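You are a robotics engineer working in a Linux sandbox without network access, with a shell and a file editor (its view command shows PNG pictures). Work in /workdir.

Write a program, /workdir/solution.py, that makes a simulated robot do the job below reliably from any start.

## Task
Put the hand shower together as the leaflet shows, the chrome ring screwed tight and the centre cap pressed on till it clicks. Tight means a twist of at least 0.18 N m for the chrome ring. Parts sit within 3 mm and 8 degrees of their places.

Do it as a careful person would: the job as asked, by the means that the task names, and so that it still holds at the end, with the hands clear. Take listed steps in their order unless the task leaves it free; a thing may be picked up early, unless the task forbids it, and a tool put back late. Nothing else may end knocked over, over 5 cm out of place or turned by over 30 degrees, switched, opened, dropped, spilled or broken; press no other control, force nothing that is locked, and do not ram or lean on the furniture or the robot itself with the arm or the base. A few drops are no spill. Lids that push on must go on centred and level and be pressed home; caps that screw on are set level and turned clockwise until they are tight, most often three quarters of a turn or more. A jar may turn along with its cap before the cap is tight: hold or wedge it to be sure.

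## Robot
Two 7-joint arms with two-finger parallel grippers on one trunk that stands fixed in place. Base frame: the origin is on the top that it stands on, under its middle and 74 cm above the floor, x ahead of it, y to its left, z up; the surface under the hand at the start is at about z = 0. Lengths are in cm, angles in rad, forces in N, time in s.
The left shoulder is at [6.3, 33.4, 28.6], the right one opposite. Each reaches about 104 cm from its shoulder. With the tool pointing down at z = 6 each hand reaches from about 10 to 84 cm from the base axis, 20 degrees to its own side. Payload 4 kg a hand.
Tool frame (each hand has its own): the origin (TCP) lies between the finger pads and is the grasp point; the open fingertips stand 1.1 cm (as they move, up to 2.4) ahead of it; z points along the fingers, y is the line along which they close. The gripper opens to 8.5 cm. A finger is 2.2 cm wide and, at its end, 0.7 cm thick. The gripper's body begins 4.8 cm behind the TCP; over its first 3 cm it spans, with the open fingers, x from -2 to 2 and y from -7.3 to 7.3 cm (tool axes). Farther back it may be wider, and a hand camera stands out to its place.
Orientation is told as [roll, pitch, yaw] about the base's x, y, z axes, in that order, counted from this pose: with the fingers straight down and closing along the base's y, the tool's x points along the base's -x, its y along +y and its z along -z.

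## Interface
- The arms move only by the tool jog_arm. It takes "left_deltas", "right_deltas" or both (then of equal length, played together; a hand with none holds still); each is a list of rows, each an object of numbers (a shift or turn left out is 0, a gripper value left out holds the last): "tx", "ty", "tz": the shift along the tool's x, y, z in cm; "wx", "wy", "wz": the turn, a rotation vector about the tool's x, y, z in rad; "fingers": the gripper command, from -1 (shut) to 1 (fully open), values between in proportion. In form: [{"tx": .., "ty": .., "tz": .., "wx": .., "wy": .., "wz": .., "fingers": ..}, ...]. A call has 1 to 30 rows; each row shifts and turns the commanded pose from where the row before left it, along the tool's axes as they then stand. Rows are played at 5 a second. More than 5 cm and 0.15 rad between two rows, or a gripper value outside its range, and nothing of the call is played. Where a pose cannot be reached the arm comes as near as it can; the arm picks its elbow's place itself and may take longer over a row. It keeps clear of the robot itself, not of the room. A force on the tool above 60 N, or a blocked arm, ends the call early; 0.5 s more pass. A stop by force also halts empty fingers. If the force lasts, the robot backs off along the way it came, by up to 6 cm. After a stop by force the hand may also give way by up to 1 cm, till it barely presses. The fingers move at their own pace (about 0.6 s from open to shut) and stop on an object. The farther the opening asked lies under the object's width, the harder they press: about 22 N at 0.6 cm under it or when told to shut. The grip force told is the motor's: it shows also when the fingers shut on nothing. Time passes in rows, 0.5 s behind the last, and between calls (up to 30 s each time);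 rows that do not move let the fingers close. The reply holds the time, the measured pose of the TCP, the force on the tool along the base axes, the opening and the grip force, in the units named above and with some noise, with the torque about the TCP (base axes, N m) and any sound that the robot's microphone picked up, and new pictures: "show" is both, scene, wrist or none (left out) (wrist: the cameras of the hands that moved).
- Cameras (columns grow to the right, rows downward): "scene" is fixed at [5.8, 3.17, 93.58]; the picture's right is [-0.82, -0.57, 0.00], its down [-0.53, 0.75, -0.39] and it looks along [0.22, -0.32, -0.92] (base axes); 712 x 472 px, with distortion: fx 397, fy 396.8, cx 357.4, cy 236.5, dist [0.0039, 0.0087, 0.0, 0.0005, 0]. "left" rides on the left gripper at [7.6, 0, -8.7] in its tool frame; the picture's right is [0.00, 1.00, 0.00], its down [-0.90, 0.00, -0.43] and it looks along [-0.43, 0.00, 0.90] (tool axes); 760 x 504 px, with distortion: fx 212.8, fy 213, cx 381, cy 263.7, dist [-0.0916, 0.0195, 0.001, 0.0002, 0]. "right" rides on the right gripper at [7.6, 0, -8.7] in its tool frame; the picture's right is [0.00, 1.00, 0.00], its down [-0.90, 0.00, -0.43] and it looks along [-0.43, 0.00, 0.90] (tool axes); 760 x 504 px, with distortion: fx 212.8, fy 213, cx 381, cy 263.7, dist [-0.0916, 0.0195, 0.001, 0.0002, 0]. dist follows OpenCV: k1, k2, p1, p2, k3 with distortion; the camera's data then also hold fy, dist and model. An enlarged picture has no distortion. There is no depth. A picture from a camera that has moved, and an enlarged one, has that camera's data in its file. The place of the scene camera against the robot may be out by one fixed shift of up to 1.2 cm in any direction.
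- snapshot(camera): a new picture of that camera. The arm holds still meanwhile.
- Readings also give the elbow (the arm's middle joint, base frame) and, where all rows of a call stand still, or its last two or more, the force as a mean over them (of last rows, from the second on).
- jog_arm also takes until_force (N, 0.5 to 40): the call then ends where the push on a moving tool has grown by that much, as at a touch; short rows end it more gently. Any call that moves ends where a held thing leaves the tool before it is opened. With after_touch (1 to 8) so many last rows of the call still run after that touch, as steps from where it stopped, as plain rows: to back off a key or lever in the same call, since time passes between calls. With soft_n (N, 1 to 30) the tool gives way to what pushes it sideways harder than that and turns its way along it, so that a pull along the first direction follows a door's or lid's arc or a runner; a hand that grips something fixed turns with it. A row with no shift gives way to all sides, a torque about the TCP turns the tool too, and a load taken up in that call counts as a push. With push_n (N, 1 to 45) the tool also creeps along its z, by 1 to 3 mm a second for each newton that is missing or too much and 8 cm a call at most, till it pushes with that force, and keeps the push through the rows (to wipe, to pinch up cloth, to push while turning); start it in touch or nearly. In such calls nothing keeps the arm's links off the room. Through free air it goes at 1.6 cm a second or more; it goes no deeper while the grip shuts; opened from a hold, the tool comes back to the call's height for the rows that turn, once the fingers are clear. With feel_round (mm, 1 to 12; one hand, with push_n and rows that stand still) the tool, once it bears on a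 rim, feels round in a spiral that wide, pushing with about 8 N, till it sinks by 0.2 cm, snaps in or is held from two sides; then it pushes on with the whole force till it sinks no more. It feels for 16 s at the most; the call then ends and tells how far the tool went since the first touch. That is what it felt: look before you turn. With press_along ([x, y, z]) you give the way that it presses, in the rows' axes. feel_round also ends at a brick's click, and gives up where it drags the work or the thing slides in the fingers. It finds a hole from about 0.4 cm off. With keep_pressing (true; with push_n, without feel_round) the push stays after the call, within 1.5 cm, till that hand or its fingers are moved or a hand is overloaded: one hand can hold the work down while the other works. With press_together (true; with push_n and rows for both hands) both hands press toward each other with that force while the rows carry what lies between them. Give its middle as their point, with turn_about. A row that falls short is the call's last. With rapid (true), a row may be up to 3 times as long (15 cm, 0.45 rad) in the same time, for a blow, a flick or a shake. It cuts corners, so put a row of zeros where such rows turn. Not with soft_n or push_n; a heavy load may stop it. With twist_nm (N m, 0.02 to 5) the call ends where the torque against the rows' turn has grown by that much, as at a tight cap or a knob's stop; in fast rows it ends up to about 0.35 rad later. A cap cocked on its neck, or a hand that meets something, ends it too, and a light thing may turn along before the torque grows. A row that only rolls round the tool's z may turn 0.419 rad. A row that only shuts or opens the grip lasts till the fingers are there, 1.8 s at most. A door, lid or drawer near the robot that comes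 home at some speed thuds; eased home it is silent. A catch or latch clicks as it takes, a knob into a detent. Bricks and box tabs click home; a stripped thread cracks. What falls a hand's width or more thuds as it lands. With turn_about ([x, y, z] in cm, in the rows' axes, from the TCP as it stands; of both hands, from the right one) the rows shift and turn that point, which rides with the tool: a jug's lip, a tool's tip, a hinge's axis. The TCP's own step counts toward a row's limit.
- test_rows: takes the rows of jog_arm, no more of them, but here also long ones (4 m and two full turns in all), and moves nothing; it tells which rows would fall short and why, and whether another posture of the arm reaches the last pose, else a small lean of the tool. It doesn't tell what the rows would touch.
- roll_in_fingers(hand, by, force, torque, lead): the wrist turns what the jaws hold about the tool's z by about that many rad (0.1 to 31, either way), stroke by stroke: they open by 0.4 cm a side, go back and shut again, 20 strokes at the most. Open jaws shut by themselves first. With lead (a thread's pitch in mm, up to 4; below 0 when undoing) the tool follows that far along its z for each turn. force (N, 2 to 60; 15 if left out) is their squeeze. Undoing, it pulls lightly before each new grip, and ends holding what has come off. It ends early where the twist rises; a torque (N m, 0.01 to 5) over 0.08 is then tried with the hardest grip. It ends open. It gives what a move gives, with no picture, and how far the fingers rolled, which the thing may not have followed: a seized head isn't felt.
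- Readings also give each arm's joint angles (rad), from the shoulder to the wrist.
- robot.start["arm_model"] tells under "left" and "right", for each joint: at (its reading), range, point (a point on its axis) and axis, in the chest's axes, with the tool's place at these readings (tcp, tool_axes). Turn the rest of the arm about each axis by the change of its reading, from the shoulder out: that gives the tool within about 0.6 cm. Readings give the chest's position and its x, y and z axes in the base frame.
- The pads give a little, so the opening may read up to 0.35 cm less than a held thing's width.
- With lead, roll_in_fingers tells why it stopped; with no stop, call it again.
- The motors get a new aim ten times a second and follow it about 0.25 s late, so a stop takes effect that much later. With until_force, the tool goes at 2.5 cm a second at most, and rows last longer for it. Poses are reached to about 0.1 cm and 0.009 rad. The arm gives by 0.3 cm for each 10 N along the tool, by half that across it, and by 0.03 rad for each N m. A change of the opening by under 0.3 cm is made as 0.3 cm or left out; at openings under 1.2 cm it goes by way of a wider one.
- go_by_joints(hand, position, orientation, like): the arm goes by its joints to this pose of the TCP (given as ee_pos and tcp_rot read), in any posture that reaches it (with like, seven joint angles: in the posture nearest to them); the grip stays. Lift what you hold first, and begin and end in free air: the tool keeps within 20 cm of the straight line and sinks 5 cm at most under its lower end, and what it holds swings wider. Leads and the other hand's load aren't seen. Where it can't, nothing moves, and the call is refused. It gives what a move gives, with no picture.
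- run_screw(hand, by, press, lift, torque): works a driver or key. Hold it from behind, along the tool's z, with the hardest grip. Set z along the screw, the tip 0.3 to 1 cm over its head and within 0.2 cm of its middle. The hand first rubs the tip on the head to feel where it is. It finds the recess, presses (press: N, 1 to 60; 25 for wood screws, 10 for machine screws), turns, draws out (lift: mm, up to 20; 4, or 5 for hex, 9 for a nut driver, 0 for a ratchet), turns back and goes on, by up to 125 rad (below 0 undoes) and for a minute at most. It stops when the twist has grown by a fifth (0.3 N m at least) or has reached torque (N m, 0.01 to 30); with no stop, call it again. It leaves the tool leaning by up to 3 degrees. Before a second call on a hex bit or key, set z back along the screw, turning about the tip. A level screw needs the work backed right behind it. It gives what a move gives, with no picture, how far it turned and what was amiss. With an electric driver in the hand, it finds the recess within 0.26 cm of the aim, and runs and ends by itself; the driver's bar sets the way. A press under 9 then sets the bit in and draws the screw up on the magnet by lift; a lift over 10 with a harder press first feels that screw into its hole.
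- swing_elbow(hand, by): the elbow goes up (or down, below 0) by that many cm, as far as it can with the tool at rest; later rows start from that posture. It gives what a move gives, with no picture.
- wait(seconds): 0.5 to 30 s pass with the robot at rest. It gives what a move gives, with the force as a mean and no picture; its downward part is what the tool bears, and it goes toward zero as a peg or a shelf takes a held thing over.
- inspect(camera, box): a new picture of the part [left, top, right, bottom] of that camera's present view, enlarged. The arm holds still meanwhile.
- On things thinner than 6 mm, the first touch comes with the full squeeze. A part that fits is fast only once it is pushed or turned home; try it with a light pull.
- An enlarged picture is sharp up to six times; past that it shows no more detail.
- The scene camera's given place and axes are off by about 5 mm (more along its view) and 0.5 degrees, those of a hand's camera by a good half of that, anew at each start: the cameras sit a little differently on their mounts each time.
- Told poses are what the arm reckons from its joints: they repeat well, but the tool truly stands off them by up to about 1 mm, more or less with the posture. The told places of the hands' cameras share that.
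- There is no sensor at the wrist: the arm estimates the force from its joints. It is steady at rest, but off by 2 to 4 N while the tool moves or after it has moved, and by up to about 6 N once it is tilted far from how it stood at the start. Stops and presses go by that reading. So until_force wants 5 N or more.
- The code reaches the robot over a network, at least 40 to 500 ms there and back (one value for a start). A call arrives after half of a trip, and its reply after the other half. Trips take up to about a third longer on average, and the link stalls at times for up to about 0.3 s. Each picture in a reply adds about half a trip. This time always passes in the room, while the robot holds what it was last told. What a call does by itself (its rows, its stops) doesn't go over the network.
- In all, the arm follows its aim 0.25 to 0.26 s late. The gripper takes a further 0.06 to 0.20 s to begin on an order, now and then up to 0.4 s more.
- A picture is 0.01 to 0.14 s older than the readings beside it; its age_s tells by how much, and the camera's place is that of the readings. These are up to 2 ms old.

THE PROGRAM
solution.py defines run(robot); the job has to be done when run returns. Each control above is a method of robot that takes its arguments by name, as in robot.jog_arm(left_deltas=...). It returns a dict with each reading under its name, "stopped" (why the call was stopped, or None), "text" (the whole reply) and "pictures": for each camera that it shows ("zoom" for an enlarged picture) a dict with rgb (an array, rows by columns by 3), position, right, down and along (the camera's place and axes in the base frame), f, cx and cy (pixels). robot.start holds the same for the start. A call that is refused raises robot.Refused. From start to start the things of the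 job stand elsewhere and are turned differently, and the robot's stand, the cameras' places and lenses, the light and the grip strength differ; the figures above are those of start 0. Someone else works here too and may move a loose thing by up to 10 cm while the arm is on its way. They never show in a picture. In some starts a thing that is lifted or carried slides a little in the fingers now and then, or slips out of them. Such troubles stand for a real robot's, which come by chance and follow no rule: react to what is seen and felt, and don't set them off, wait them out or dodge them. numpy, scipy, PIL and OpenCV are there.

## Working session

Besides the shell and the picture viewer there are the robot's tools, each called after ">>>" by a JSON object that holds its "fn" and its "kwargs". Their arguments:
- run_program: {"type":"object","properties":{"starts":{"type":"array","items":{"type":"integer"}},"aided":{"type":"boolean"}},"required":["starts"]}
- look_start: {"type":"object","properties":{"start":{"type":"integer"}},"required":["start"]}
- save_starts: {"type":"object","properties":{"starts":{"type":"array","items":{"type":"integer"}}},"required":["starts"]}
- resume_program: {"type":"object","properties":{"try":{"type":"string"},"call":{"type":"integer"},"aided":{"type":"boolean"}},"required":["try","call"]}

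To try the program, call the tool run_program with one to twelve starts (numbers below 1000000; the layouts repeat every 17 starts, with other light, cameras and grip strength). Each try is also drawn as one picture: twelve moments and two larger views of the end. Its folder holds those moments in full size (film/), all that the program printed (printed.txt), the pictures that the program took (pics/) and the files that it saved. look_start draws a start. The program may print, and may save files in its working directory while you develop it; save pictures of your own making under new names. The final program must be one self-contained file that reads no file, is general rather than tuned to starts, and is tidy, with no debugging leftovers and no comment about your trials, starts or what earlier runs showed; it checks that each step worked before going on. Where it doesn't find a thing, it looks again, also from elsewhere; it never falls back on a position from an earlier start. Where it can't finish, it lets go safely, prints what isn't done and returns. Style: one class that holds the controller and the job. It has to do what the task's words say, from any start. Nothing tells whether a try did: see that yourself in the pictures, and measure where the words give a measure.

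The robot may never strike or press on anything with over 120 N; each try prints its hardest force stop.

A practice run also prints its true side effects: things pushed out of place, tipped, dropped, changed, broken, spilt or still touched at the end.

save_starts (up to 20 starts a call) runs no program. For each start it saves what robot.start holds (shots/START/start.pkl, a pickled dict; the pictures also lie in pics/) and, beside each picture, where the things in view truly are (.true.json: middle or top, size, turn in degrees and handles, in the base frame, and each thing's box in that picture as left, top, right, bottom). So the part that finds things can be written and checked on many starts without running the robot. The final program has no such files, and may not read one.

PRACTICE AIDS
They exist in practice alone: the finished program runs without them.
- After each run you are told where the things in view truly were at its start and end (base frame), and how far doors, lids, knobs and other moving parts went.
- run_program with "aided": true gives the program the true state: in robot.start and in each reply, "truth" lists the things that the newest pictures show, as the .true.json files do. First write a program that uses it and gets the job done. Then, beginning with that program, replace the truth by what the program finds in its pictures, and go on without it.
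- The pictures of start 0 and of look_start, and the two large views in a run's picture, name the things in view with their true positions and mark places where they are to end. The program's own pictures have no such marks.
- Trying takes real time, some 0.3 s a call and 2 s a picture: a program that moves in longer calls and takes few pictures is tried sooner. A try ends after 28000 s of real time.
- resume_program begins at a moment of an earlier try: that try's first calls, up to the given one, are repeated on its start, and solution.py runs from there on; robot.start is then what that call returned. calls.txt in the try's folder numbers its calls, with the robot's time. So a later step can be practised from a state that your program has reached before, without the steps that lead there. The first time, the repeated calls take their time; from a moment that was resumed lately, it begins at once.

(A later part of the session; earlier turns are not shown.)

```bash
cd /workdir && sed -n 520,1020p solution.py
```

```text
    @staticmethod
    def colours(view):
        """Masks of the colours that tell the parts, the leaflet and the table apart."""
        rgb = cv2.GaussianBlur(view.rgb.astype(np.float32), None, 1.0) + 4
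        light, red, yellow = np.log(rgb.mean(-1)), np.log(rgb[..., 0] / rgb[..., 1]), np.log(rgb[..., 1] / rgb[..., 2])
        dark = (red + yellow < 0.28) & (light < 4.9) | (light < 3.2)
        return {'wood': (red > 0.1) & (yellow > 0.05) & (red + yellow > 0.28) & (light > 3.2),
                'white': (abs(red) + abs(yellow) < 0.24) & (light > 4.75),
                'dark': dark,
                'black': dark & (light < np.median(light) - 0.35),
                'grey': abs(red) + abs(yellow) < 0.28,
                'blue': (red < -0.08) & (yellow < -0.08),
                'green': (red < -0.1) & (yellow > 0.08),
                'red': (red - yellow > 0.35) & (light > 3.2),
                'orange': rgb @ [2, -1, -1] > 1.4 * np.median(rgb @ [2, -1, -1]) + 18}

    def shoot(self, hand, box):
        """An enlarged picture, with the tool's position and axes at that moment."""
        view = self.view(self.robot.inspect(camera=hand, box=[int(side) for side in box])['pictures']['zoom'])
        axes = view.axes @ self.mount[hand][1].T
        view.tool = view.position - axes @ self.mount[hand][0], axes
        return self.corrected(view, self.camera_error.get(hand, np.zeros(6)))

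    def close_up(self, hand, point, radius):
        """An enlarged picture of all that lies within the radius of a point."""
        position, axes = self.measured(hand)
        camera = self.view(self.robot.start['pictures'][hand])
        camera.position, camera.axes = position + axes @ self.mount[hand][0], axes @ self.mount[hand][1]
        pixels = self.project(camera, point[:3] + radius * unit(np.arange(12) * np.pi / 6))
        size = np.array(camera.rgb.shape[1::-1])
        half = np.minimum(np.maximum(np.ptp(pixels, axis=0) / 2 + 4, size / 12), size / 2)
        middle = np.clip((pixels.max(0) + pixels.min(0)) / 2, half, size - half)
        return self.shoot(hand, [*middle - half, *middle + half])

    @staticmethod
    def rim_points(view, part, middle):
        """Points on a part's round edges from the middle of its top, and the way across each edge."""
        points, normals, sight = [], [], view.position - middle[:3]
        for radius, depth in part.rims:
            across = unit(np.linspace(0, 2 * np.pi, int(40 + 25 * radius), endpoint=False))
            if depth > 0.5:
                across = across[across @ unit(bearing(sight)) > 0.3]
            spread = part.bulge * abs(across @ sight - radius) / sight[2] * (1 if radius >= part.radius else -1)
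            points.append((radius + spread[:, None]) * across - [0, 0, depth])
            normals.append(across)
        return np.concatenate(points), np.concatenate(normals)

    def edge_field(self, view, image, middle, half, cell):
        """A map of the level plane: the doubled direction of its edges as numbers of a size up to 1, and its points."""
        flat, points = self.from_above(view, image, middle, half, cell)
        slope_x, slope_y = np.gradient(cv2.GaussianBlur(flat, None, 1.0), axis=(0, 1))
        field = ((slope_x + 1j * slope_y) ** 2).sum(2)
        return field / (abs(field) + (0.016 + 0.2 * cell) ** 2), points

    def likeness(self, view, image, part, middle, search, cell):
        """For the points around `middle`: how much the edges there run like the part's rims (up to 1)."""
        offsets, normals = self.rim_points(view, part, middle)
        offsets = self.unproject(view, self.project(view, middle + offsets), middle[2]) - middle
        ways = np.exp(2j * bearing(normals))
        if cell > 0.1:  # from afar the wheel's vanes show better than its hub
            offsets = np.concatenate([offsets, *(distance * normals for distance in part.vanes)])
            ways = np.concatenate([ways, *(-ways for _ in part.vanes)])
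        margin = int(abs(offsets).max() / cell) + 2
        field, points = self.edge_field(view, image, middle, search + margin * cell, cell)
        stencil = np.zeros((2 * margin + 1,) * 2, np.complex64)
        np.add.at(stencil, tuple(np.rint(offsets[:, :2] / cell).astype(int).T + margin), ways)
        score = sum(cv2.matchTemplate(np.float32(half(field)), np.float32(half(stencil)), cv2.TM_CCORR)
                    for half in (np.real, np.imag))
        return score / len(offsets), points[margin:-margin, margin:-margin]

    def match(self, view, image, part, guess, search):
        """Where within `search` of the guess the part fits best, and how well."""
        cell = max(0.02, (search + part.radius) / 130, 0.7 * length(guess - view.position) / view.focal[0])
        score, points = self.likeness(view, image, part, guess, search, min(cell, 0.1))
        return points[np.unravel_index(score.argmax(), score.shape)], score.max()

    def refine(self, view, image, part, middle):
        """Fits the part's rims to the edges next to them."""
        image = cv2.GaussianBlur(image, None, 1.0)
        pixel = length(middle - view.position) / view.focal[0]
        offsets, normals = self.rim_points(view, part, middle)
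        for window in (0.06 + 1.5 * pixel, 0.03 + 1.5 * pixel):
            steps = np.linspace(-window, window, 41)
            lines = (middle + offsets)[:, None] + normals[:, None] * steps[:, None]
            slope = length(np.gradient(cv2.GaussianBlur(self.sample(view, image, lines), (9, 1), 0), axis=1))
            peak, strength = slope.argmax(1), slope.max(1) * pixel / (steps[1] - steps[0])
            weight = np.minimum(strength / 0.04, 1) * (peak > 2) * (peak < 38)
            edges = self.project(view, lines[np.arange(len(lines)), peak])

            flat = self.unproject(view, edges, middle[2] + offsets[:, 2])[:, :2]
            fit = least_squares(lambda centre: weight * (length(flat - centre) - length(offsets[:, :2])),
                                middle[:2], loss='soft_l1', f_scale=pixel / 2)
            middle = np.append(fit.x, middle[2])
        return middle

    def marks_turn(self, view, image, part, middle):
        """Which way the part's spots point, or None if they do not show."""
        turns = np.radians(np.arange(360.0))
        contrast, phase, scale = np.zeros(360), np.zeros(360), view.focal[0] / length(middle - view.position)
        for distance, count, size in part.marks:
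            soft = cv2.GaussianBlur(image, None, max(0.5 * size * scale, 0.5))
            circle = self.sample(view, soft, middle + distance * unit(turns[None]))[0]
            odd = (circle - np.median(circle, 0)) @ ([1, 0, -0.1] if part.name == WHEEL else [-1 / 3] * 3)
            contrast += np.mean([np.roll(odd, -round(360 * spot / count)) for spot in range(count)], 0)
            phase += odd @ np.cos(count * (turns[:, None] - turns)) / 180  # tells apart turns that nearly fit
        return turns[(contrast + phase).argmax()] if contrast.max() > 0.08 * len(part.marks) else None

    def measure(self, view, part, guess, search, least=0.45, strict=False):
        """The place of a part near the guess and at its height. None if it fits worse than `least`, or
        if `strict` and its colour or its marks do not show or its hollow does."""
        image = self.tones(view)
        middle, score = self.match(view, image, part, guess[:3], search)
        if score < least:
            return None
        middle = self.refine(view, image, part, middle)
        turn = self.marks_turn(view, image, part, middle) if part.marks else guess[3]
        if strict and (turn is None or self.shows_colour(view, part, middle) < 0.15):
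            return None
        if strict and part.hollow:
            underside = describe(part.name, part.radius, part.height, None, [(part.hollow, 0)])
            if self.match(view, image, underside, middle, 0.15)[1] > 0.6:
                return None
        if turn is not None and part.name == DISC:
            holes = (self.measure(view, HOLE, np.append(middle + HOLE_OFFSET * unit(way), 0), 0.5)
                     for way in (turn, guess[3]))
            turn = next((bearing(hole[:3] - middle) for hole in holes if hole is not None), turn)
        return np.append(middle, guess[3] if turn is None else guess[3] + wrap(turn - guess[3], part.period))

    def on_or_off_rack(self, view, part, guess, search):
        """The guess at the height that fits the picture best."""
        if part.name not in (SEAL, PLATE):
            return guess
        tries = [self.unproject(view, self.project(view, guess[:3]), part.height + z) for z in (RACK_TOP, 0)]
        on, off = (self.match(view, self.tones(view), part, point, search)[1] for point in tries)
        return np.append(tries[int(off > on + 0.03)], guess[3])

    def shows_colour(self, view, part, place):
        """The share of a part's top that has its colour."""
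        points = place[:3] + part.radius * np.linspace(0.3, 0.9, 8)[:, None, None] * unit(np.arange(48) * np.pi / 24)
        return self.sample(view, np.float32(self.colours(view)[part.colour]), points).mean() if part.colour else 1

    def lies_flat(self, views, part, guess, search):
        """The place of a part if all the views show it top up, level, and at the height of the guess."""
        seen = [self.measure(view, part, guess, search, 0.38 if part.vanes else 0.5, True) for view in views]
        if any(place is None for place in seen) or np.ptp(seen, axis=0)[:2].max() > 0.25:
            return None
        return np.append(np.mean(seen, 0)[:3], seen[-1][3])

    def silhouette(self, view, part, poses):
        """For each pose of a part (centre, axis): pixels on its edges, and the way out of the part at each, as long
        as the piece of edge that the view would show. Last, for each: 1 if the edge runs across that way,
        -1 if it runs along it."""
        circle, front = np.arange(24) * np.pi / 12, np.linspace(-1.3, 1.3, 11)
        outline, sided = max(part.vanes or [part.radius]), part.name in (RING, CAP)
        edges = [grid([radius], circle, [0.5 - depth / part.height], [0], [1], [sided])
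                 for radius, depth in part.rims if depth < 0.5]
        edges += [grid([outline, part.hollow] if sided else [], circle, [0.5], [0], [1], [-1]),
                  grid(part.vanes, circle, [0.5], [0], [-1], [0]),
                  grid([outline], front, [-0.5], [0], [not part.vanes], [0]),
                  grid([part.width / 2 if part.vanes else outline], [-1.57, 1.57], front[::2] / 4, [1], [1], [0])]
        edges += [grid([outline], front, [end * (0.5 - depth / part.height)], [0], [1], [end])
                  for depth in part.grooves for end in (1, -1)]
        radius, angle, level, upright, run, end = np.vstack(edges).T[..., None]
        centre, sight = poses[:, None, :3], view.position - poses[:, None, :3]
        facing = np.sign((sight * poses[:, None, 3:]).sum(-1, keepdims=True))
        axis = poses[:, None, 3:] * facing
        aside = normalised(np.cross(axis, sight))
        out = np.cos(angle) * np.cross(aside, axis) + np.sin(angle) * aside
        points = centre + radius * out + level * part.height * axis
        along = np.where(upright, 0.55 * part.height * axis, radius * np.cross(axis, out)) * (end * facing >= 0)
        pixels = self.project(view, points)
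        across = (self.project(view, points + 0.02 * along) - pixels) @ [1j, -1]
        outer = radius[:, 0] > (part.hollow or min(part.rims)[0])
        outward = (pixels - self.project(view, centre)) @ [1, 1j] * np.where(outer, 1, -1)
        return pixels, across * np.sign((across * outward.conj()).real), run[:, 0]

    def oddness(self, part, poses):
        """How unlikely a fallen part is to rest in these poses (centre, axis): inside the table, the leaflet or a
        known part, or hovering or leaning with nothing near to hold it."""
        known, things = np.array([self.outline(name)[0] for name in self.place]), self.obstacles()
        level, gap = abs(poses[:, 5]), poses[:, 2] - extent(part, poses[:, 5])
        taken = ((length(poses[:, None, :2] - known[:, :2]) < 0.5) & (poses[:, 2:3] < known[:, 3] - 0.2)).any(1)
        impossible = taken & (level > 0.95) | (gap < -0.5) | (self.room_distance(poses[:, :3]) < max(part.radius, 2.5))
        alone = (length(poses[:, None, :2] - things[:, :2]) - things[:, 2]).min(1) > part.radius + 1
        return impossible + 0.3 * (alone & ((gap > 0.5) | (level > 0.22) & (level < 0.96)))

    def pose_in_space(self, views, part, guess, eye):
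        """How well a part that lies anyhow, on the line from the eye to the guess, fits the views, its centre
        and its axis. Random poses are bred against less and less blurred maps of the edges and of its tint."""
        cell, maps = 0.035, []
        for view in views:
            shrink = min(length(guess - view.position) / view.focal[0] / cell, 1)
            image = np.dstack([self.tones(view), self.colours(view)[part.tint]])
            image = cv2.resize(image, None, None, shrink, shrink, cv2.INTER_AREA)
            down, right = np.gradient(cv2.GaussianBlur(image, None, 1.0), axis=(0, 1))
            field = ((right + 1j * down) ** 2)[..., :3].sum(2)
            field = np.dstack([field.real, field.imag]) / (abs(field)[..., None] + 0.0005)
            field -= cv2.GaussianBlur(field, None, 1.2 / cell)  # takes out the grain of the wood
            maps.append((shrink, np.float32(np.dstack([field, right[..., 3], down[..., 3]]))))
        poses = self.random.normal(size=(14000, 6)) * [0.5 + 0.3 * part.radius, 0.5 + 0.3 * part.radius, 0, 1, 1, 1]
        heights = extent(part, normalised(poses[:, 3:])[:, 2:]) + 7 * self.random.random((len(poses), 1)) ** 3
        poses[:, :3] += guess + (heights - guess[2]) * (eye - guess) / (eye - guess)[2]
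        for blur in np.geomspace(0.26 * np.sqrt(part.radius), 0.03, 13) / cell:
            poses[:, 3:] = normalised(poses[:, 3:])
            score = -self.oddness(part, poses)
            for view, (shrink, image) in zip(views, maps):
                pixels, across, run = self.silhouette(view, part, poses)
                found = cv2.remap(cv2.GaussianBlur(image, None, blur), np.float32((pixels + 0.5) * shrink - 0.5),
                                  None, cv2.INTER_LINEAR)
                way = np.exp(-1j * np.angle(across))
                edge = (found[..., :2] @ [1, 1j] * way ** 2).real * np.hypot(1, blur / 2)
                tint = -(found[..., 2:] @ [1, 1j] * way).real * np.hypot(1, blur) * 2.5
                score += np.average(np.minimum(run * edge, 1) + tint, 1, abs(across) + 1e-9) / len(views)
            ranked = poses[np.argsort(-score)]
            ways = np.rint(1.4 * ranked[:, 3:]) @ [9, 3, 1]  # the best of every way of lying stay in the race
            best = np.vstack([ranked[:50], *(ranked[ways == way][:5] for way in np.unique(ways))])
            change = self.random.standard_t(2, (10 * len(best), 6)) * 0.6 * blur * cell / np.repeat([1, part.radius], 3)
< truncated lines 218-252 >
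...nt(1.6 * part.radius / cell) | 1
            share = cv2.blur(self.sample(view, mask, points, cv2.BORDER_CONSTANT), (size, size))
            score += 0.7 * share / (share + 0.06) - 0.5 if fallen else 0.4 * np.minimum(2 * share, 1) - 0.4
        score[np.min([length(points - shoulder * [1, 1, 0]) for shoulder in self.shoulder.values()], 0) > 95] = 0
        for name, place in self.place.items():
            if not (fallen and name == HANDLE):
                spot = self.unproject(view, self.project(view, place[:3]), height)
                score[length(points - spot) < (1.5 if fallen else PARTS[name].radius)] = 0
        found = []
        for _ in range(25):
            point = points[np.unravel_index(score.argmax(), score.shape)]
            if score.max() < least or len(found) == 3 + fallen:
                break
            score[length(points - point) < 2 + fallen * part.radius / 2] = 0
            if not self.hidden(view, point):
                found.append(np.append(point, 0))
        return found

    def shaft_turn(self, view, head):
        """The handle's turn, from its shaft: a band of lengthwise edges with wood on both sides. None without one."""
        cell, reach, turns = 0.125, 20, np.radians(np.arange(0, 360, 0.5))
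        field, points = self.edge_field(view, self.tones(view), np.array([*head[:2], 1.25]), reach, cell)
        wood = self.sample(view, np.float32(self.colours(view)['wood']), points)

        def band(image, *aside):
            offsets = grid(-np.arange(5, 17.5, 0.5), np.linspace(*aside, 9)) @ [1, 1j] * np.exp(1j * turns)[:, None]
            rows, columns = (np.rint((half(offsets) + reach) / cell).astype(int) for half in (np.real, np.imag))
            return image[rows, columns].mean(1)

        edges = -(band(field, -1.3, 1.3) * np.exp(-2j * turns)).real
        score = edges * (1 - band(wood, -1.3, 1.3)) * np.sqrt(0.2 + band(wood, -3.2, -1.3) * band(wood, 1.3, 3.2))
        return turns[score.argmax()] if score.max() > 0.15 else None

    def scan(self, hand, names, least):
        """Looks for parts in what the hand's camera sees from where it is."""
        view = self.shoot(hand, CLEAR_VIEW)
        for name in names:
            part = self.top if name == HANDLE else PARTS[name]
            for guess in self.candidates(view, part, least - 0.42):
                close = self.close_up(hand, guess, part.radius + 2)
                place = self.measure(close, part, self.on_or_off_rack(close, part, guess, 1.5), 1.5, least, True)
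                if place is not None:
                    self.place[name] = place
                    break
        if HANDLE in names and HANDLE in self.place:
            self.note_handle(self.place.pop(HANDLE))

    def note_handle(self, head):
        """Takes the spot for the handle's place if a shaft leads away from it."""
        turn = self.shaft_turn(self.shoot(self.overlook(head), CLEAR_VIEW), head)
        if turn is not None:
            self.place[HANDLE] = np.array([*head[:2], PARTS[HANDLE].height, turn])

    def overlook(self, spot, distance=38, slant=0.0, unlike=()):
        """Brings a free hand's camera to look at a spot on the table, that much from aside, and returns that hand.
        It keeps away from where the views `unlike` were taken."""
        choices, stands = [], grid(np.arange(12) * np.pi / 6, (0, 0.3, 0.6), (-slant, slant))
        for hand in [hand for hand in SIDE if not self.held[hand]]:
            sight = self.mount[hand][0] + distance * (stands[:, 2:] * [0, 1, 0] + [-0.09, 0, 1])
            poses = self.unwound(hand, holding(np.array([*spot[:2], 0, 0]), np.hstack([sight, stands[:, :2]])))
            eyes = poses[:, :3] + tool_axes(poses) @ self.mount[hand][0]
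            cost = risk(self.clearance(hand, poses, OPEN) - 1) + (5 + 60 * slant) * poses[:, 4]
            cost += 0.03 * length((poses - self.aim[hand])[:, :3]) + 0.5 * abs(poses[:, 3] - self.aim[hand][3])
            cost += sum(20 * np.exp(-length(eyes - view.position) / 8) for view in unlike)
            cost += self.random.random(len(poses))
            choices.append((cost.min(), hand, poses[cost.argmin()]))
        cost, hand, pose = min(choices, key=lambda choice: choice[0])
        if slant and cost > 80:
            raise RuntimeError('there is no room for a close look')
        self.travel(hand, pose)
        if self.state[hand + '_width'] < OPEN - 0.5:
            self.set_fingers(hand, OPEN)
        return hand

    def survey_spots(self):
        return [spot for spot in SURVEY_SPOTS if np.append(spot, 0) @ unit(self.wall[1]) < self.wall[0] - 12]

    def find(self, names, near=()):
        """Looks for parts that lie flat, around the spots `near`, then all over the table, twice."""
        before = {name: self.place.pop(name) for name in names if name in self.place}
        try:
            for least, spot in [(least, spot) for least in (0.74, 0.6) for spot in (*near, *self.survey_spots())]:
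                missing = [name for name in names if name not in self.place]
                if missing:
                    self.scan(self.overlook(spot), missing, least)
            if not all(name in self.place for name in names):
                raise RuntimeError('not found: ' + ', '.join(name for name in names if name not in self.place))
        finally:
            self.place = {**before, **self.place}

    def find_handle(self):
        self.find([HANDLE], [self.place.get(HANDLE, self.trail)])

    def seek(self, name, near):
        """Looks for a lost part around the spots `near`, then all over the table.
        Returns its centre and its axis, however it lies, and close views of it."""
        part, fits, examined = PARTS[name], [], []
        for spot in (*near, *self.survey_spots()):
            wide = self.shoot(self.overlook(spot), CLEAR_VIEW)
            for guess in self.candidates(wide, part, 0.22, fallen=True):
                middle, views = np.array([*guess[:2], 2.5]), []
                with suppress(RuntimeError):
                    while len(views) < 3 and all(length(middle - other) > 1 for other in examined):
                        views.append(self.close_up(self.overlook(middle, 22, 0.45, views), middle, 7))
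                examined.append(middle)
                for _ in range(3 * (len(views) > 1)):
                    fits.append((*self.pose_in_space(views, part, guess[:3], wide.position), views))
                    if fits[-1][0] > part.sure:
                        return fits[-1][1:]
        level = [fit for fit in fits if fit[0] > 0.7 * part.sure and abs(fit[2][2]) > 0.97
                 and all(length(fit[1][:2] - place[:2]) > 1.5 for place in self.place.values())]
        if not level:
            raise RuntimeError(f'not found: {name}')
        return max(level, key=lambda fit: fit[0])[1:]

    def map_room(self, views):
        """Finds the leaflet and the wall, both as pale against the wooden table."""
        cell, reach, levels = 0.5, 110, (0, 3, 6, 9, 12)
        maps = []
        for view in views:
            masks = self.colours(view)
            image = np.float32(np.dstack([masks['white'], masks['wood'], ~masks['wood']]))
            maps.append([self.from_above(view, image, np.array([0, 0, z]), reach, cell, cv2.BORDER_CONSTANT)[0]
                         for z in levels])
        maps = np.array(maps)

        def contrast(level, pale, wood, layer=0):
            a, b = (np.rint((np.clip(p[..., :2], -reach, reach) + reach) / cell).astype(int) for p in (pale, wood))
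            both = maps[:, level, a[..., 0], a[..., 1], layer] * maps[:, level, b[..., 0], b[..., 1], 1]
            return both.sum(0).mean(-1)

        def leaflet_score(poses, gap):
            foot, back, side = poses[:, None] * [1, 1, 0], unit(poses[:, 2:]), unit(poses[:, 2:] + np.pi / 2)
            bottom = foot + np.linspace(-1, 1, 14)[:, None] * (LEAFLET_HALF_WIDTH - gap) * side
            score = 4 * contrast(0, bottom + gap * back, bottom - gap * back)
            outward = np.array([[1], [-1]]) * side
            for level, z in list(enumerate(levels))[1:]:
                edge = foot + z / np.tan(LEAFLET_SLOPE) * back + LEAFLET_HALF_WIDTH * outward
                score += contrast(level, edge - gap * outward, edge + gap * outward)
            return score / 8

        poses = grid(np.arange(20, 80, 2.0), np.arange(-50, 51, 2.0), np.arange(-2.1, 2.11, 0.1))
        best = poses[leaflet_score(poses, 2.5).argmax()]
        poses = best + grid(np.arange(-3, 3.1, 0.3), np.arange(-3, 3.1, 0.3), np.arange(-0.12, 0.121, 0.02))
        score = leaflet_score(poses, 1.5) + leaflet_score(poses, 0.6)
        x, y, away = poses[score.argmax()]
        self.leaflet = np.array([x, y, 0]), away

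        walls = grid(np.arange(30, 110, 0.5), away + np.arange(-0.2, 0.21, 0.01))
        back, side = unit(walls[:, 1:]), unit(walls[:, 1:] + np.pi / 2)
        behind = walls[:, 0] - back[:, 0] @ self.leaflet[0] - LEAFLET_HALF_WIDTH * abs(np.sin(walls[:, 1] - away))
        room = walls[:, 0] - np.max([back[:, 0] @ shoulder for shoulder in self.shoulder.values()], 0)
        possible = (behind > LEAFLET_DEPTH - 1) & (behind < LEAFLET_DEPTH + 12) & (room > 10)
        line = walls[:, :1, None] * back + np.arange(-100, 101, 2.0)[:, None] * side
        edge = sum(contrast(0, line + gap * back, line - gap * back, 2) for gap in (0.5, 1.5, 4)) / 3
        self.wall = walls[(2 * possible + edge - 0.001 * behind - 0.002 * np.minimum(room, 20)).argmax()]
        return score.max()

    def survey(self):
        """Finds the leaflet, the wall and all parts."""
        for hand in SIDE:  # the fingers may begin astride the leaflet's top edge
            if self.aim[hand][2] < LEAFLET_HEIGHT + 6:
                self.lift(hand, LEAFLET_HEIGHT + 7 - self.aim[hand][2])
        views = [self.view(picture) for picture in self.robot.start['pictures'].values()]
        for spot in SURVEY_SPOTS:
            if self.map_room(views) > 2.7:
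                break
            hand = self.overlook(spot)
            views.append(self.view(self.robot.snapshot(camera=hand)['pictures'][hand]))
        self.find(SEARCH_ORDER)
        self.rack = [self.place[name][:2] for name in (SEAL, PLATE) if self.place[name][2] > RACK_TOP]

    def calibrate(self, hand):
        """Finds how the hand's camera truly sits, from pictures of one large part from several sides."""
        def stations(name):
            back, height, turn = np.array([(*stand, turn) for turn in np.arange(-2.4, 2.5, 0.6)
                                           for stand in ((0, 4), (7.6, 9), (3, 18))]).T
            heading = bearing(self.place[name][:3] - self.shoulder[hand]) + turn
            poses = np.column_stack([self.place[name][:3] - back[:, None] * unit(heading), heading, 0 * heading])
            poses[:, 2] = np.maximum(poses[:, 2] + height, 5.5)
            free = (self.clearance(hand, poses, OPEN) > 1).reshape(-1, 3).all(1)
            poses = poses.reshape(-1, 3, 5)[free]
            return poses[np.linspace(0, len(poses) - 1, 3).astype(int)] if len(poses) else poses

        targets = {name: stations(name) for name in (DISC, CHAMBER, PLATE)}
        name = max(targets, key=lambda name: np.ptp(targets[name][..., 3]) if len(targets[name]) else -1)
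        poses = [pose for index, group in enumerate(targets[name]) for pose in group[::1 if index % 2 else -1]]
        self.camera_error[hand], views = np.zeros(6), []
        for pose in poses:
            self.travel(hand, pose)
            views.append(self.close_up(hand, self.place[name], 3.8))
        self.lift(hand, 3)

        def misfit(values):
            points = [self.unproject(self.corrected(view, values), pixel, place[2]) for view, pixel in sightings]
            return np.append((np.array(points)[:, :2] - values[6:]) / 0.03, values[:6] / ([0.3] * 3 + [0.005] * 3))

        place, error = self.place[name].copy(), np.zeros(6)
        for spare in (len(views) // 2, 1):
            seen = [self.measure(self.corrected(view, error), PARTS[name], place, 1.4) for view in views]
            sightings = [(view, self.project(self.corrected(view, error), spot[:3]))
                         for view, spot in zip(views, seen) if spot is not None]
            if len(sightings) < max(len(views) - spare, 3):
                break
            fit = least_squares(misfit, np.append(error, place[:2]))
            error, place[:2] = fit.x[:6], fit.x[6:]
            if spare == 1 and abs(fit.fun).max() < 5:
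                self.camera_error[hand], self.place[name] = error, place
                return
        self.find([name], [place])
        raise RuntimeError(f'the pictures of the {hand} camera do not agree')

    # ------------------------------------------------------- choosing how to hold

    @staticmethod
    def grips(name, along=(7.5, 9.5, 11.5), leans=np.arange(-3, 6) * 0.15):
        """All ways to take a part; the handle is taken that far along its shaft."""
        part = PARTS[name]
        headings = {HANDLE: np.arange(2) * np.pi, WHEEL: (np.arange(8) + 0.5) * np.pi / 4}
        offsets = {HANDLE: along, SEAL: (-2.6, 2.6)}
        heading, lean, offset = grid(headings.get(name, np.arange(24) * np.pi / 12), leans,
                                     offsets.get(name, [0])).T
        cos, sin = np.cos(lean), np.sin(lean)
        ahead = offset * np.cos(heading) * (name == HANDLE) - sin
        up = part.height - part.bite - 1.1 * abs(sin)
        return np.column_stack([ahead * cos + up * sin, offset * (name == SEAL),
                                ahead * sin - up * cos + fingertip(part.width), heading, lean])

    @staticmethod
    def seats(name, handle):
        """The places on the head where a part may end."""
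        part = PARTS[name]
        x, y, _ = handle[:3] + (name == STRAINER) * HOLE_OFFSET * unit(handle[3])
        return grid([x], [y], [part.seat + part.height], handle[3] + np.arange(0, 2 * np.pi - 0.01, part.period))

    def looking_down(self, hand, poses, head):
        """The poses raised and shifted so that the camera is right over the head."""
        poses = raised(poses, HOVER)
        poses[..., :2] = (head[:3] - tool_axes(poses) @ self.mount[hand][0])[..., :2]
        return poses

    def effort(self, hand, name, poses, head=None, width=None):
        """How awkward each of the poses is for taking or leaving a part; with `head`, the poses are over it."""
        shape, poses = poses.shape[:-1], self.unwound(hand, poses.reshape(-1, 5))
        needed = [poses, raised(poses, HOVER)] + ([] if head is None else [self.looking_down(hand, poses, head)])
        skip = (name,) if head is None else (name, HANDLE)
        opening = min((width or PARTS[name].width) + FINGER_PLAY, OPEN)
        cost = risk(np.min([self.clearance(hand, each, opening, skip) for each in needed], 0))
        cost += 0.2 * abs(poses[:, 3] - bearing(poses[:, :3] - self.shoulder[hand]))
        if head is not None:
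```

```bash
cd /workdir && sed -n 1020,1515p solution.py
```

```text
        if head is not None:
            cost += 200 * (abs(poses[:, 4]) > 0.16) + 200 * (name == STRAINER) * abs(np.sin(poses[:, 3] - head[3]))
        return cost.reshape(shape)

    def cheapest(self, name, poses, awkward, grips, goals, head=None, width=None):
        """The best way to take a part at one of the poses and leave it at one of the goals, in the grip that goes
        with that pose: its cost, the hand, the index of the pose, and the goal."""
        choices, way = [], 0.02 * length((goals[:, :2] - poses[:, :2].mean(0)))[:, None]
        for hand in SIDE:
            cost = self.effort(hand, name, poses, None, width) + awkward
            cost += 0.02 * length((poses - self.aim[hand])[:, :3])
            best = np.argsort(cost + 200 * (head is not None) * (abs(grips[:, 4]) > 0.16))[:24]
            cost = cost[best] + self.effort(hand, name, holding(goals[:, None], grips[best]), head, width) + way
            goal, index = np.unravel_index(cost.argmin(), cost.shape)
            choices.append((cost.min(), hand, best[index], goals[goal]))
        return min(choices, key=lambda choice: choice[0])

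    def plan(self, name, goals, head=None):
        """The cost, hand, grip and goal of the best way to bring a part that lies flat to one of the goals."""
        grips = self.grips(name)
        awkward = (20 if name in (SEAL, PLATE) else 10) * abs(grips[:, 4]) + 2 * (grips[:, 4] != 0)
        awkward += (name == HANDLE) * (length(grips[:, :3]) - 7.5) / 2
        cost, hand, index, goal = self.cheapest(name, holding(self.place[name], grips), awkward, grips, goals, head)
        return cost, hand, grips[index], goal

    def rescue_plan(self, name, centre, axis, resolve):
        """The cost, hand, pose, opening, grip and goal of the best way to take a part that lies askew and lay it on
        the table. It is best taken across a level diameter, a seal ring that does not stand on edge by its wall.
        The change of lean between taking and leaving turns its top up, or as far that way as the hand can lean,
        unless that costs more than `resolve` for want of room.
        A small part has to stick out of the fingers far enough to be stood on the table, or it falls over."""
        part, by_wall, small = PARTS[name], name == SEAL and axis[2] > 0.35, PARTS[name].radius < 1
        heading, lean, side, ahead, sign = grid(
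            bearing(axis) + np.arange(24) * np.pi / 12, np.arange(-4, 7) * 0.15, (-2.7, 2.7) if by_wall else [0],
            (-0.9, -0.5, 0, 0.5) if small else [0], (1, -1) if name in REVERSIBLE and not by_wall else [1]).T
        closing, axis = unit(heading + np.pi / 2), sign[:, None] * axis
        share = (closing * axis).sum(1)
        along = abs(share).clip(0, 1) * (not by_wall)
        widths = np.sqrt(1 - along ** 2) * (2 * part.radius if name == SEAL and not by_wall else part.width)
        widths += along * part.height
        spots = centre + side[:, None] * normalised(closing - 0.999 * share[:, None] * axis)
        poses = np.column_stack([spots, heading, lean])
        axes, tip = tool_axes(poses), fingertip(widths)
        ahead = ahead if small else -np.clip(1.8 * np.sin(lean), -0.7, 0.7)
        lowest = np.maximum(spots[:, 2] - 0.5, 0.03) + 1.1 * abs(np.sin(lean))
        depth = (lowest - spots[:, 2] + ahead * np.sin(lean)) / -np.cos(lean)
        poses[:, :3] -= ahead[:, None] * axes[..., 0] + (tip - depth)[:, None] * axes[..., 2]
        line = (spots - poses[:, :3])[:, None] + np.linspace(-0.4, 0.4, 9)[:, None] * part.height * axis[:, None]
        line = line @ axes
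        touched = ((abs(line[..., 0]) < 1.05) & (line[..., 2] < tip[:, None] - 0.08)).mean(1)

        tilt = (wrap(np.arctan2((unit(heading) * axis).sum(1), axis[:, 2]) - 1) + 1) * (along < 0.7) * (not by_wall)
        ends = np.column_stack([np.zeros((len(lean), 4)), np.clip(lean + tilt, -0.7, 1.2 if small else 1.4)])
        up = tool_axes(ends)[:, 2]
        was_up = (axes @ up[..., None])[..., 0]
        level = (was_up * axis).sum(1).clip(-1, 1)
        under = extent(part, level) - ((centre - poses[:, :3]) * was_up).sum(1)
        heights = np.max([under, 10 * ends[:, 4] - 9.6, 1.1 * abs(up[:, 0]) + tip * abs(up[:, 2])], 0)
        ends[:, :3] = (part.height - heights - 0.2)[:, None] * up

        awkward = 2 * (spots[:, 2].max() - spots[:, 2]) + 150 * along * np.sqrt(1 - along ** 2)
        awkward += 12 * lean ** 2 + 4 * ends[:, 4] ** 2 + 5 * self.random.random(len(lean))
        awkward += 1000 * small * (touched < 0.4)
        askew = (40 + 80 * small) * np.maximum(np.arccos(level) - 0.1, 0) * (not by_wall)
        askew += 25 * small * (heights - under)
        awkward += np.minimum(askew - askew[awkward < 100].min(), resolve)
        goals = self.free_places(name, 12)
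        cost, hand, index, goal = self.cheapest(name, poses, awkward, ends, goals, width=widths.max())
        return cost - awkward[index], hand, self.unwound(hand, poses[index]), widths[index], ends[index], goal

    def screw_plan(self, handle):
        """The cost, the turning hand, its first and last pose in a stroke, and the other hand's grip on the shaft."""
        choices, grips = [], self.grips(HANDLE, (11, 13.5, 16))
        upright = next(grip for grip in self.grips(RING) if not grip[3:].any())
        for hand, holder in OTHER.items():
            turns = bearing(handle[:3] - self.shoulder[hand]) + np.linspace(2.7, -2.7, 19)
            sweep = holding(grid(handle[:1], handle[1:2], [PARTS[RING].seat + PARTS[RING].height], turns), upright)
            holds = self.body(holder, self.unwound(holder, holding(handle, grips)), 3)
            room = np.min([np.minimum(self.apart(self.body(hand, poses, 7.4), holds),
                                      self.clearance(hand, poses, 7.4, (HANDLE, RING))[:, None])
                           for poses in (sweep, raised(sweep, HOVER))], 0)
            hold_cost = self.effort(holder, HANDLE, holding(handle, grips)) + 2 * abs(grips[:, 4])
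            for count in (4, 7, 10):
                cost = risk(np.array([room[first:first + count + 1].min(0) for first in range(19 - count)]) - 0.5)
                cost += hold_cost + 10 / count
                first, grip = np.unravel_index(cost.argmin(), cost.shape)
                choices.append((cost.min(), hand, sweep[[first, first + count]], grips[grip]))
        return min(choices, key=lambda choice: choice[0])

    def work_cost(self, handle):
        """How awkward the job is with the handle at this place."""
        grips = self.grips(STRAINER)
        poses = holding(self.seats(STRAINER, handle)[:, None], grips[~grips[:, 3:].any(1)])
        return self.screw_plan(handle)[0] + min(self.effort(hand, STRAINER, poses, handle).min() for hand in SIDE)

    def free_places(self, name, count):
        """Places on the table that are clear of everything and in easy reach of both arms, best first."""
        turns = np.arange(12) * np.pi / 6
        places = grid(np.arange(20, 58, 4), np.arange(-24, 25, 4), [PARTS[name].height],
                      turns if name == HANDLE else [0])
        outlines = np.array([self.outline(name, place) for place in places])
        others = self.obstacles([HANDLE] if name == HANDLE else [])
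        free = (length(outlines[:, :, None, :2] - others[:, :2]) - others[:, 2] - outlines[..., 2:3]).min((1, 2))
        free = np.minimum(free, self.room_distance(outlines[..., :3] * [1, 1, 0] + [0, 0, 8]).min(1) - 5)
        reach = np.array([length(places[:, :2] - shoulder[:2]) for shoulder in self.shoulder.values()])
        near = self.place.get(name, self.trail)[:2]
        cost = risk(free / 2 - 1) + (((reach - 47) / 15) ** 4).sum(0) + 0.02 * length(places[:, :2] - near)
        best = places[np.argsort(cost)[:count]]
        return best if name == HANDLE else np.array([place + [0, 0, 0, turn] for place in best for turn in turns])

    # ---------------------------------------------------------------- handling

    def sight(self, hand, name, place):
        """The place of a part that should lie right under the hand."""
        part = PARTS[name]
        view = self.close_up(hand, place, part.radius + 1.6)
        seen = self.measure(view, part, self.on_or_off_rack(view, part, place, 1.4), 1.4, 0.6)
        if seen is None or abs(seen[3] - place[3]) > 0.25:
            raise RuntimeError(f'the {name} is no longer where it was seen')
        return seen

    def grasp(self, hand, name, grip, expected, play):
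        """Shuts the fingers, which have to stop at the expected width, give or take the play."""
        width = self.set_fingers(hand, expected - 0.6)
        if abs(width - expected) > play:
            raise RuntimeError(f'the fingers missed the {name}')
        self.held[hand] = SimpleNamespace(name=name, width=width, grip=grip.copy(), balls=[])
        return self.held[hand]

    def take(self, hand, name, grip):
        """Goes to a part, looks at it on the way down and shuts the fingers on it."""
        part = PARTS[name]
        pose = self.unwound(hand, holding(self.place[name], grip))
        self.travel(hand, raised(pose, HOVER), [pose])
        self.set_fingers(hand, part.width + FINGER_PLAY * (1 + (name == HANDLE)))
        place = self.trail = self.place.pop(name)
        if name != HANDLE:
            place = self.sight(hand, name, place)
            pose = self.unwound(hand, holding(place, grip))
        self.move(hand, raised(pose, HOVER), raised(pose, part.height - part.bite + 0.6))
        if name != HANDLE:
            view = self.close_up(hand, place, part.radius + 0.6)
            if self.match(view, self.tones(view), part, place[:3], 0.4)[1] < 0.45:
                raise RuntimeError(f'the {name} is no longer under the fingers')
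        if self.lower(hand, pose[2] + 0.1, 0.3) > pose[2] + 0.4:
            self.stuck[hand].append(pose)
            raise RuntimeError(f'the fingers met something on the way down to the {name}')
        self.settle(hand, pose, 0.06)
        load = self.grasp(hand, name, grip, part.width, 0.3)
        position, axes = self.measured(hand)
        load.grip[[0, 2]] = ((place[:3] - position) @ axes)[[0, 2]]
        self.place[name] = place

    def pick_up(self, hand, name, grip):
        """Takes a part and lifts it; from now on it counts as part of the hand."""
        self.take(hand, name, grip)
        load, pose = self.held[hand], self.aim[hand]
        for x, y, radius, _ in self.outline(name):
            middle = np.array([x, y, self.place[name][2] - PARTS[name].height + radius / 2])
            centres = (middle + radius / 2 * unit(np.arange(6) * np.pi / 3) - pose[:3]) @ tool_axes(pose)
            load.balls += [(*centre, radius / 2) for centre in centres]
        del self.place[name]
        self.lift(hand, CARRY)

    def check_load(self, hand):
        """Notices a part that has left the fingers, and keeps track of where it was last held."""
        load = self.held[hand]
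        if load:
            self.trail = self.aim[hand]
            if self.state[hand + '_width'] < load.width - 0.3 or 'left the tool' in (self.state['stopped'] or ''):
                self.held[hand] = None
                raise RuntimeError(f'the {load.name} slipped out of the fingers')

    def release(self, hand):
        load, self.held[hand] = self.held[hand], None
        self.set_fingers(hand, max(load.width + 0.7 + 2 * (load.name == HANDLE), 1.25))
        self.back_off(hand)

    def set_down(self, hand, goal):
        """Carries the load to a place on the table and lets go of it when it touches."""
        load = self.held[hand]
        pose = self.unwound(hand, holding(goal, load.grip))
        self.travel(hand, raised(pose, CARRY + abs(pose[4])), [raised(pose, HOVER), pose])
        self.lower(hand, pose[2] - 0.3)
        self.release(hand)

    def rescue(self, name, centre, axis, resolve):
        """Takes a part that lies askew, lifts it clear and lays it on a free spot."""
        part, self.trail = PARTS[name], centre
        cost, hand, pose, width, grip, goal = self.rescue_plan(name, centre, axis, resolve)
        if cost > 300:
            raise RuntimeError(f'there is no room to take the {name}')
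        size = np.hypot(part.radius, part.height / 2)
        self.travel(hand, raised(pose, HOVER), [pose])
        self.set_fingers(hand, width + FINGER_PLAY)
        self.move(hand, raised(pose, size + 1))
        if self.lower(hand, pose[2], 0.3) > pose[2] + 0.4:
            self.stuck[hand].append(pose)
        load = self.grasp(hand, name, grip, width, 0.7 if name == SEAL and width > 1 else 0.35)
        load.balls = [(*(centre - pose[:3]) @ tool_axes(pose), size)]
        on_head = length(centre[:2] - self.place[HANDLE][:2]) < size + 1
        self.lift(hand, max(CARRY, on_head * (POST_TOP + size + 0.5 - centre[2])))
        self.set_down(hand, goal)

    def check_handle_under(self, name, centre):
        """A part that lies as high as its seat, but elsewhere, may ride on a handle that has been moved."""
        def off_seat():
            return length(centre[:2] - self.seats(name, self.place[HANDLE])[0, :2]) > 0.45

        if off_seat():
            if name == STRAINER:
                self.find_handle()
            else:
                self.note_handle(centre)
            if not off_seat():
                raise RuntimeError('the handle has been moved')

    def recover(self, name):
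        """Seeks a lost part, and lays it down anew till it lies level and top up."""
        part, near = PARTS[name], [self.trail]
        for resolve in (30, 45, 60, 60, 60):
            centre, axis, views = self.seek(name, near)
            axis = self.top_end(views, part, centre, axis)
            if abs(axis[2]) < 0.22 and abs(centre[2] - part.radius) < 0.25:
                axis = unit(bearing(axis))
            if axis[2] > 0 and part.radius * length(axis[:2]) < (0.45 if part.vanes else 0.25):
                if abs(centre[2] - part.height / 2 - part.seat) < 0.35:
                    self.check_handle_under(name, centre)
                height = part.height + RACK_TOP * (name in (SEAL, PLATE) and centre[2] > 0.8)
                place = self.lies_flat(views, part, np.array([*centre[:2], height, 0]), 0.6)
                if place is not None and abs(centre[2] + part.height / 2 - height) < 0.4:
                    self.place[name] = place
                    return
            self.rescue(name, centre, axis, resolve)
            near = [self.trail, centre]
        raise RuntimeError(f'the {name} does not come to lie flat')

    def locate_head(self, hand):
        """Measures the head from right above. Tells whether it is still there; if not, the handle is sought."""
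        known = self.place[HANDLE]
        head = np.array([*known[:2], self.top.height, known[3]])
        view = self.close_up(hand, head, 3.9)
        head = hole = self.measure(view, self.top, head, 1.2)
        if head is not None and WHEEL not in self.done:
            part, height = (PARTS[STRAINER], 4.0) if STRAINER in self.done else (HOLE, head[2])
            hole = self.measure(view, part, np.array([*self.seats(STRAINER, head)[0, :2], height, 0]), 0.45)
            if hole is not None:
                known[3] += wrap(bearing(hole - head) - known[3])
        if hole is None:
            self.find_handle()
            return False
        known[:2] = head[:2]
        return True

    def handiest(self, name, poses, hands):
        """The one of the hands that does best at the head, and the index of its best pose there."""
        head = self.place[HANDLE]
        cost = np.array([self.effort(hand, name, poses, head) + 0.03 * length(head[:3] - self.aim[hand][:3])
                         + 0.3 * abs(self.unwound(hand, poses)[:, 3] - self.aim[hand][3]) for hand in hands])
        if cost.min() > 60:
            raise RuntimeError('the head is out of reach')
        which, index = np.unravel_index(cost.argmin(), cost.shape)
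        return hands[which], index

    def over_head(self, height):
        """The handiest hand for the head, and its upright pose there with the TCP at that height."""
        poses = grid(*self.place[HANDLE][:2, None], [height], np.arange(24) * np.pi / 12, [0])
        hand, index = self.handiest(CAP, poses, list(SIDE))
        return hand, self.unwound(hand, poses[index])

    def approach_head(self, hand):
        """Carries the load to the head and measures that. Returns the seat for the load."""
        load = self.held[hand]
        for _ in range(3):
            poses = holding(self.seats(load.name, self.place[HANDLE]), load.grip)
            index = self.handiest(load.name, poses, [hand])[1]
            pose = self.unwound(hand, poses[index])
            self.travel(hand, self.looking_down(hand, pose, self.place[HANDLE]), [raised(pose, HOVER), pose])
            if self.locate_head(hand):
                return self.seats(load.name, self.place[HANDLE])[index]
            if self.handle_lies_badly():
                raise RuntimeError('the handle has been moved to an awkward place')
        raise RuntimeError('the head cannot be made out')

    def measure_load(self, hand):
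        """Looks how the part sits in the fingers now."""
        load, (position, axes) = self.held[hand], self.measured(hand)
        expected = np.append(position + axes @ load.grip[:3], bearing(axes[:, 0]) - load.grip[3])
        view = self.close_up(hand, expected, PARTS[load.name].radius + 0.8)
        seen = self.measure(view, PARTS[load.name], expected, 0.7, 0.58 if load.name == SEAL else 0.45)
        if seen is None or length((seen - expected)[:2]) > 0.35:
            raise RuntimeError(f'the {load.name} has shifted in the fingers')
        load.grip[:3] = (seen[:3] - view.tool[0]) @ view.tool[1]
        if abs(expected[3] - seen[3]) < 0.2:
            load.grip[3] += expected[3] - seen[3]

    def put_on(self, hand):
        """Brings the load onto its seat and lets go of it there."""
        load = self.held[hand]
        name, part = load.name, PARTS[load.name]
        seat = self.approach_head(hand)
        pose = self.unwound(hand, holding(seat, load.grip))
        self.move(hand, raised(pose, HOVER), raised(pose, POST_TOP + 0.6 - part.seat))
        self.measure_load(hand)
        pose = self.unwound(hand, holding(seat, load.grip))
        self.settle(hand, raised(pose, part.entry + 0.4 - part.seat))
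        pose[2] += SEAL_DROP * (name == SEAL)
        high = self.lower(hand, pose[2] - 0.4 * (name != SEAL)) - pose[2]
        for feel in ({}, {'feel_round': 1.5}, {'feel_round': 3}):
            if high > (0.45 if feel else 0.2) and name != SEAL:
                self.press(hand, [{}] * 10, push_n=8, press_along=list(-tool_axes(pose)[2]), **feel)
                high = self.aim[hand][2] - pose[2]
        if high > (2.0 if name == RING else 0.5):  # a ring that has caught the thread would take the handle along
            raise RuntimeError(f'the {name} stops {high:.1f} cm above its seat')
        self.release(hand)

    def seen_on_seat(self, name):
        """Looks whether a part lies on its seat: from above and, where its height may be wrong, also from aside."""
        part, head = PARTS[name], self.place[HANDLE]
        goal, views = self.seats(name, head)[0], []
        hand, pose = self.over_head(max(goal[2] - 1.5, 4.5))
        stands = [raised(pose, HOVER)] * (name not in (SEAL, STRAINER)) + [self.looking_down(hand, pose, head)]
        for stand in stands:
            self.travel(hand, stand)
            views.append(self.close_up(hand, goal, part.radius + 1))
        if name == DISC:  # the strainer fills its side hole
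            part = describe(name, part.radius, part.height, part.colour, part.rims[:1])
        seen = self.lies_flat(views, part, goal, 0.5)
        if seen is None or name in (CHAMBER, PLATE) and abs(seen[3] - goal[3]) > 0.13:
            return False
        if name == SEAL:  # dark all round, and close to the white neck
            circle = unit(np.arange(48) * np.pi / 24)
            rings = seen[:3] + np.array([2.3 * circle + [0, 0, 0.7], 2.72 * circle])
            neck, seal = self.sample(views[0], self.tones(views[0]).mean(-1), rings)
            if np.median(neck - seal) < 1.35 or np.mean(neck < np.median(neck) - 0.5) > 0.15:
                return False
        if name != STRAINER:
            head[:2] = seen[:2]
        return True

    def seated(self, name):
        """Whether a part is on its seat. The seal ring, which may hang on the neck, is also pressed down."""
        seen = self.seen_on_seat(name)
        return seen if name != SEAL else self.press_seal() and (seen or self.seen_on_seat(name))

    def press_seal(self):
        """Goes down with a fingertip on each side of the neck. Tells whether they get as low as the seal ring lies."""
        hand, pose = self.over_head(SEAL_TOP + fingertip(5.35))
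        self.travel(hand, raised(pose, HOVER))
        self.set_fingers(hand, 5.35)
        self.lower(hand, pose[2] + 1.4, 0.5)
        if not self.state['stopped']:
            self.settle(hand, raised(pose, 1.4))
            self.lower(hand, pose[2] - 0.1)
        high = self.measured(hand)[0][2] - pose[2]
        self.lift(hand, HOVER - high)
        return high < 0.25

    def press_cap(self):
        """Presses on the cap with shut fingers, harder and harder, till it clicks."""
        hand, pose = self.over_head(PARTS[CAP].seat + PARTS[CAP].height + fingertip(0))
        self.travel(hand, raised(pose, 3))
        self.set_fingers(hand, 0)
        self.settle(hand, raised(pose, 0.8), 0.08)
        self.lower(hand, pose[2] - 0.4)
        for force in (15, 25, 35, 45, 45):
            if not self.clicked:
                self.press(hand, [{}] * 8, push_n=force)
        self.back_off(hand)
        if not self.clicked:
            raise RuntimeError(f'the {CAP} did not click')

    def screw_ring(self):
        """One hand holds the shaft; the other turns the ring clockwise, stroke by stroke, till it is tight."""
        self.find_handle()
        _, hand, (first, last), hold = self.screw_plan(self.place[HANDLE])
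        self.take(OTHER[hand], HANDLE, hold)
        self.travel(hand, raised(first, HOVER))
        self.set_fingers(hand, 7.4)
        ring = np.array([*first[:2], self.top.height, 0])
        ring = self.measure(self.close_up(hand, ring, 4.2), self.top, ring, 1.4)
        if ring is None:
            raise RuntimeError(f'the {RING} cannot be made out')
        first[:2] = last[:2] = self.place[HANDLE][:2] = ring[:2]
        self.move(hand, raised(first, HOVER), raised(first, 2.5))
        self.lower(hand, first[2], 0.3)
        turned, sunk, stops = 0, 0, 0
        while stops < 2 and turned < 25:
            self.settle(hand, raised(first, -sunk), 0.06)
            self.set_fingers(hand, PARTS[RING].width - 0.8)
            start = self.measured(hand)[0][2]
            rows = [{'wz': 0.05}] * 8 if stops else [{'wz': 0.15}] * int((first[3] - last[3]) / 0.15)
            self.aim[hand] = (first + last) / 2
            stopped = self.press(hand, rows, push_n=6, twist_nm=TIGHT_NM)['stopped']
            turned, sunk = turned + first[3] - self.aim[hand][3], sunk + start - self.aim[hand][2]
            stops = stops + 1 if 'torque' in (stopped or '') else 0
            self.set_fingers(hand, 6.9)
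        self.back_off(hand)
        self.release(OTHER[hand])
        if stops < 2:
            raise RuntimeError(f'the {RING} does not get tight')
        self.top.height -= THREAD_SINK

    # ----------------------------------------------------------------- the job

    def shift(self, hand, name, grip, goal):
        self.pick_up(hand, name, grip)
        self.set_down(hand, goal)
        self.place[name] = goal.copy()

    def handle_lies_badly(self):
        """Whether the handle is still bare, and lost or lying where the job cannot be done well."""
        return not self.done and (HANDLE not in self.place or self.work_cost(self.place[HANDLE]) > self.bearable_cost)

    def arrange_handle(self):
        """Moves the handle to a better place, if there is one."""
        self.find_handle()
        goals = self.free_places(HANDLE, 60)
        costs = np.array([self.work_cost(goal) for goal in goals])
        detour, hand, grip, goal = self.plan(HANDLE, goals[costs < costs.min() + 1.5])
        if costs.min() + detour / 4 + 3 < self.work_cost(self.place[HANDLE]):
            self.shift(hand, HANDLE, grip, goal)
        self.bearable_cost = max(self.work_cost(self.place[HANDLE]) + 5, 8)

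    def bring(self, name):
        """Picks a part up and puts it on, by way of a handier spot on the table where that is needed."""
        if name not in self.place:
            self.recover(name)
        if self.handle_lies_badly():
            self.arrange_handle()
        cost, hand, grip, _ = self.plan(name, self.seats(name, self.place[HANDLE]), self.place[HANDLE])
        if cost > 12:
            detour, helper, first_grip, spot = self.plan(name, self.free_places(name, 5))
            if detour + 6 < cost:
                self.shift(helper, name, first_grip, spot)
                cost, hand, grip, _ = self.plan(name, self.seats(name, self.place[HANDLE]), self.place[HANDLE])
        if cost > 100:
            raise RuntimeError(f'there is no room to take the {name}')
        self.pick_up(hand, name, grip)
        self.put_on(hand)

    def fit(self, name):
        """Puts a part on, unless it came down on its seat in a mishap."""
        if name in self.place or self.handle_lies_badly() or not self.seated(name):
            self.bring(name)
            if not self.seated(name):
                raise RuntimeError(f'the {name} is not on its seat')
        if name == CAP:
            self.press_cap()
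        if name in (DISC, CHAMBER, PLATE, RING):
            self.top = on_top(PARTS[name], PARTS[name].seat + PARTS[name].height)

    def free_hands(self):
        """Gets both hands empty and off the work. A part that is carried is laid on the table."""
        for hand in SIDE:
            load, width = self.held[hand], self.state[hand + '_width']
            if load and (load.name in self.place or width < load.width - 0.3):
                self.held[hand] = None
            if not self.held[hand]:
                self.set_fingers(hand, max(width + 1, 1.25))
            if self.aim[hand][2] < 12:
                self.back_off(hand)
        for hand, load in self.held.items():
            if load:
                goals = self.free_places(load.name, 10)
                self.set_down(hand, goals[self.effort(hand, load.name, holding(goals, load.grip)).argmin()])

    def insist(self, step, *arguments):
        """Does a step. After a mishap it frees the hands and begins the step again."""
        for attempt in range(ATTEMPTS):
            try:
                if attempt:
                    self.free_hands()
                return step(*arguments)
            except Exception as mishap:  # a failed check, a refused call, or a picture or plan that makes no sense
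                print(f'Mishap: {mishap}.')
        raise RuntimeError('too many mishaps in one step')

    def run(self):
        try:
            self.insist(self.survey)
            for hand in SIDE:
                self.insist(self.calibrate, hand)
            for name in STEPS:
                self.insist(self.fit, name)
                if name == RING:
                    self.insist(self.screw_ring)
                self.done.append(name)
        except RuntimeError as reason:
            print(f'Giving up: {reason}. Not done: {", ".join(STEPS[len(self.done):])}.')
        with suppress(RuntimeError):
            self.insist(self.free_hands)


def run(robot):
    ShowerAssembly(robot).run()
```

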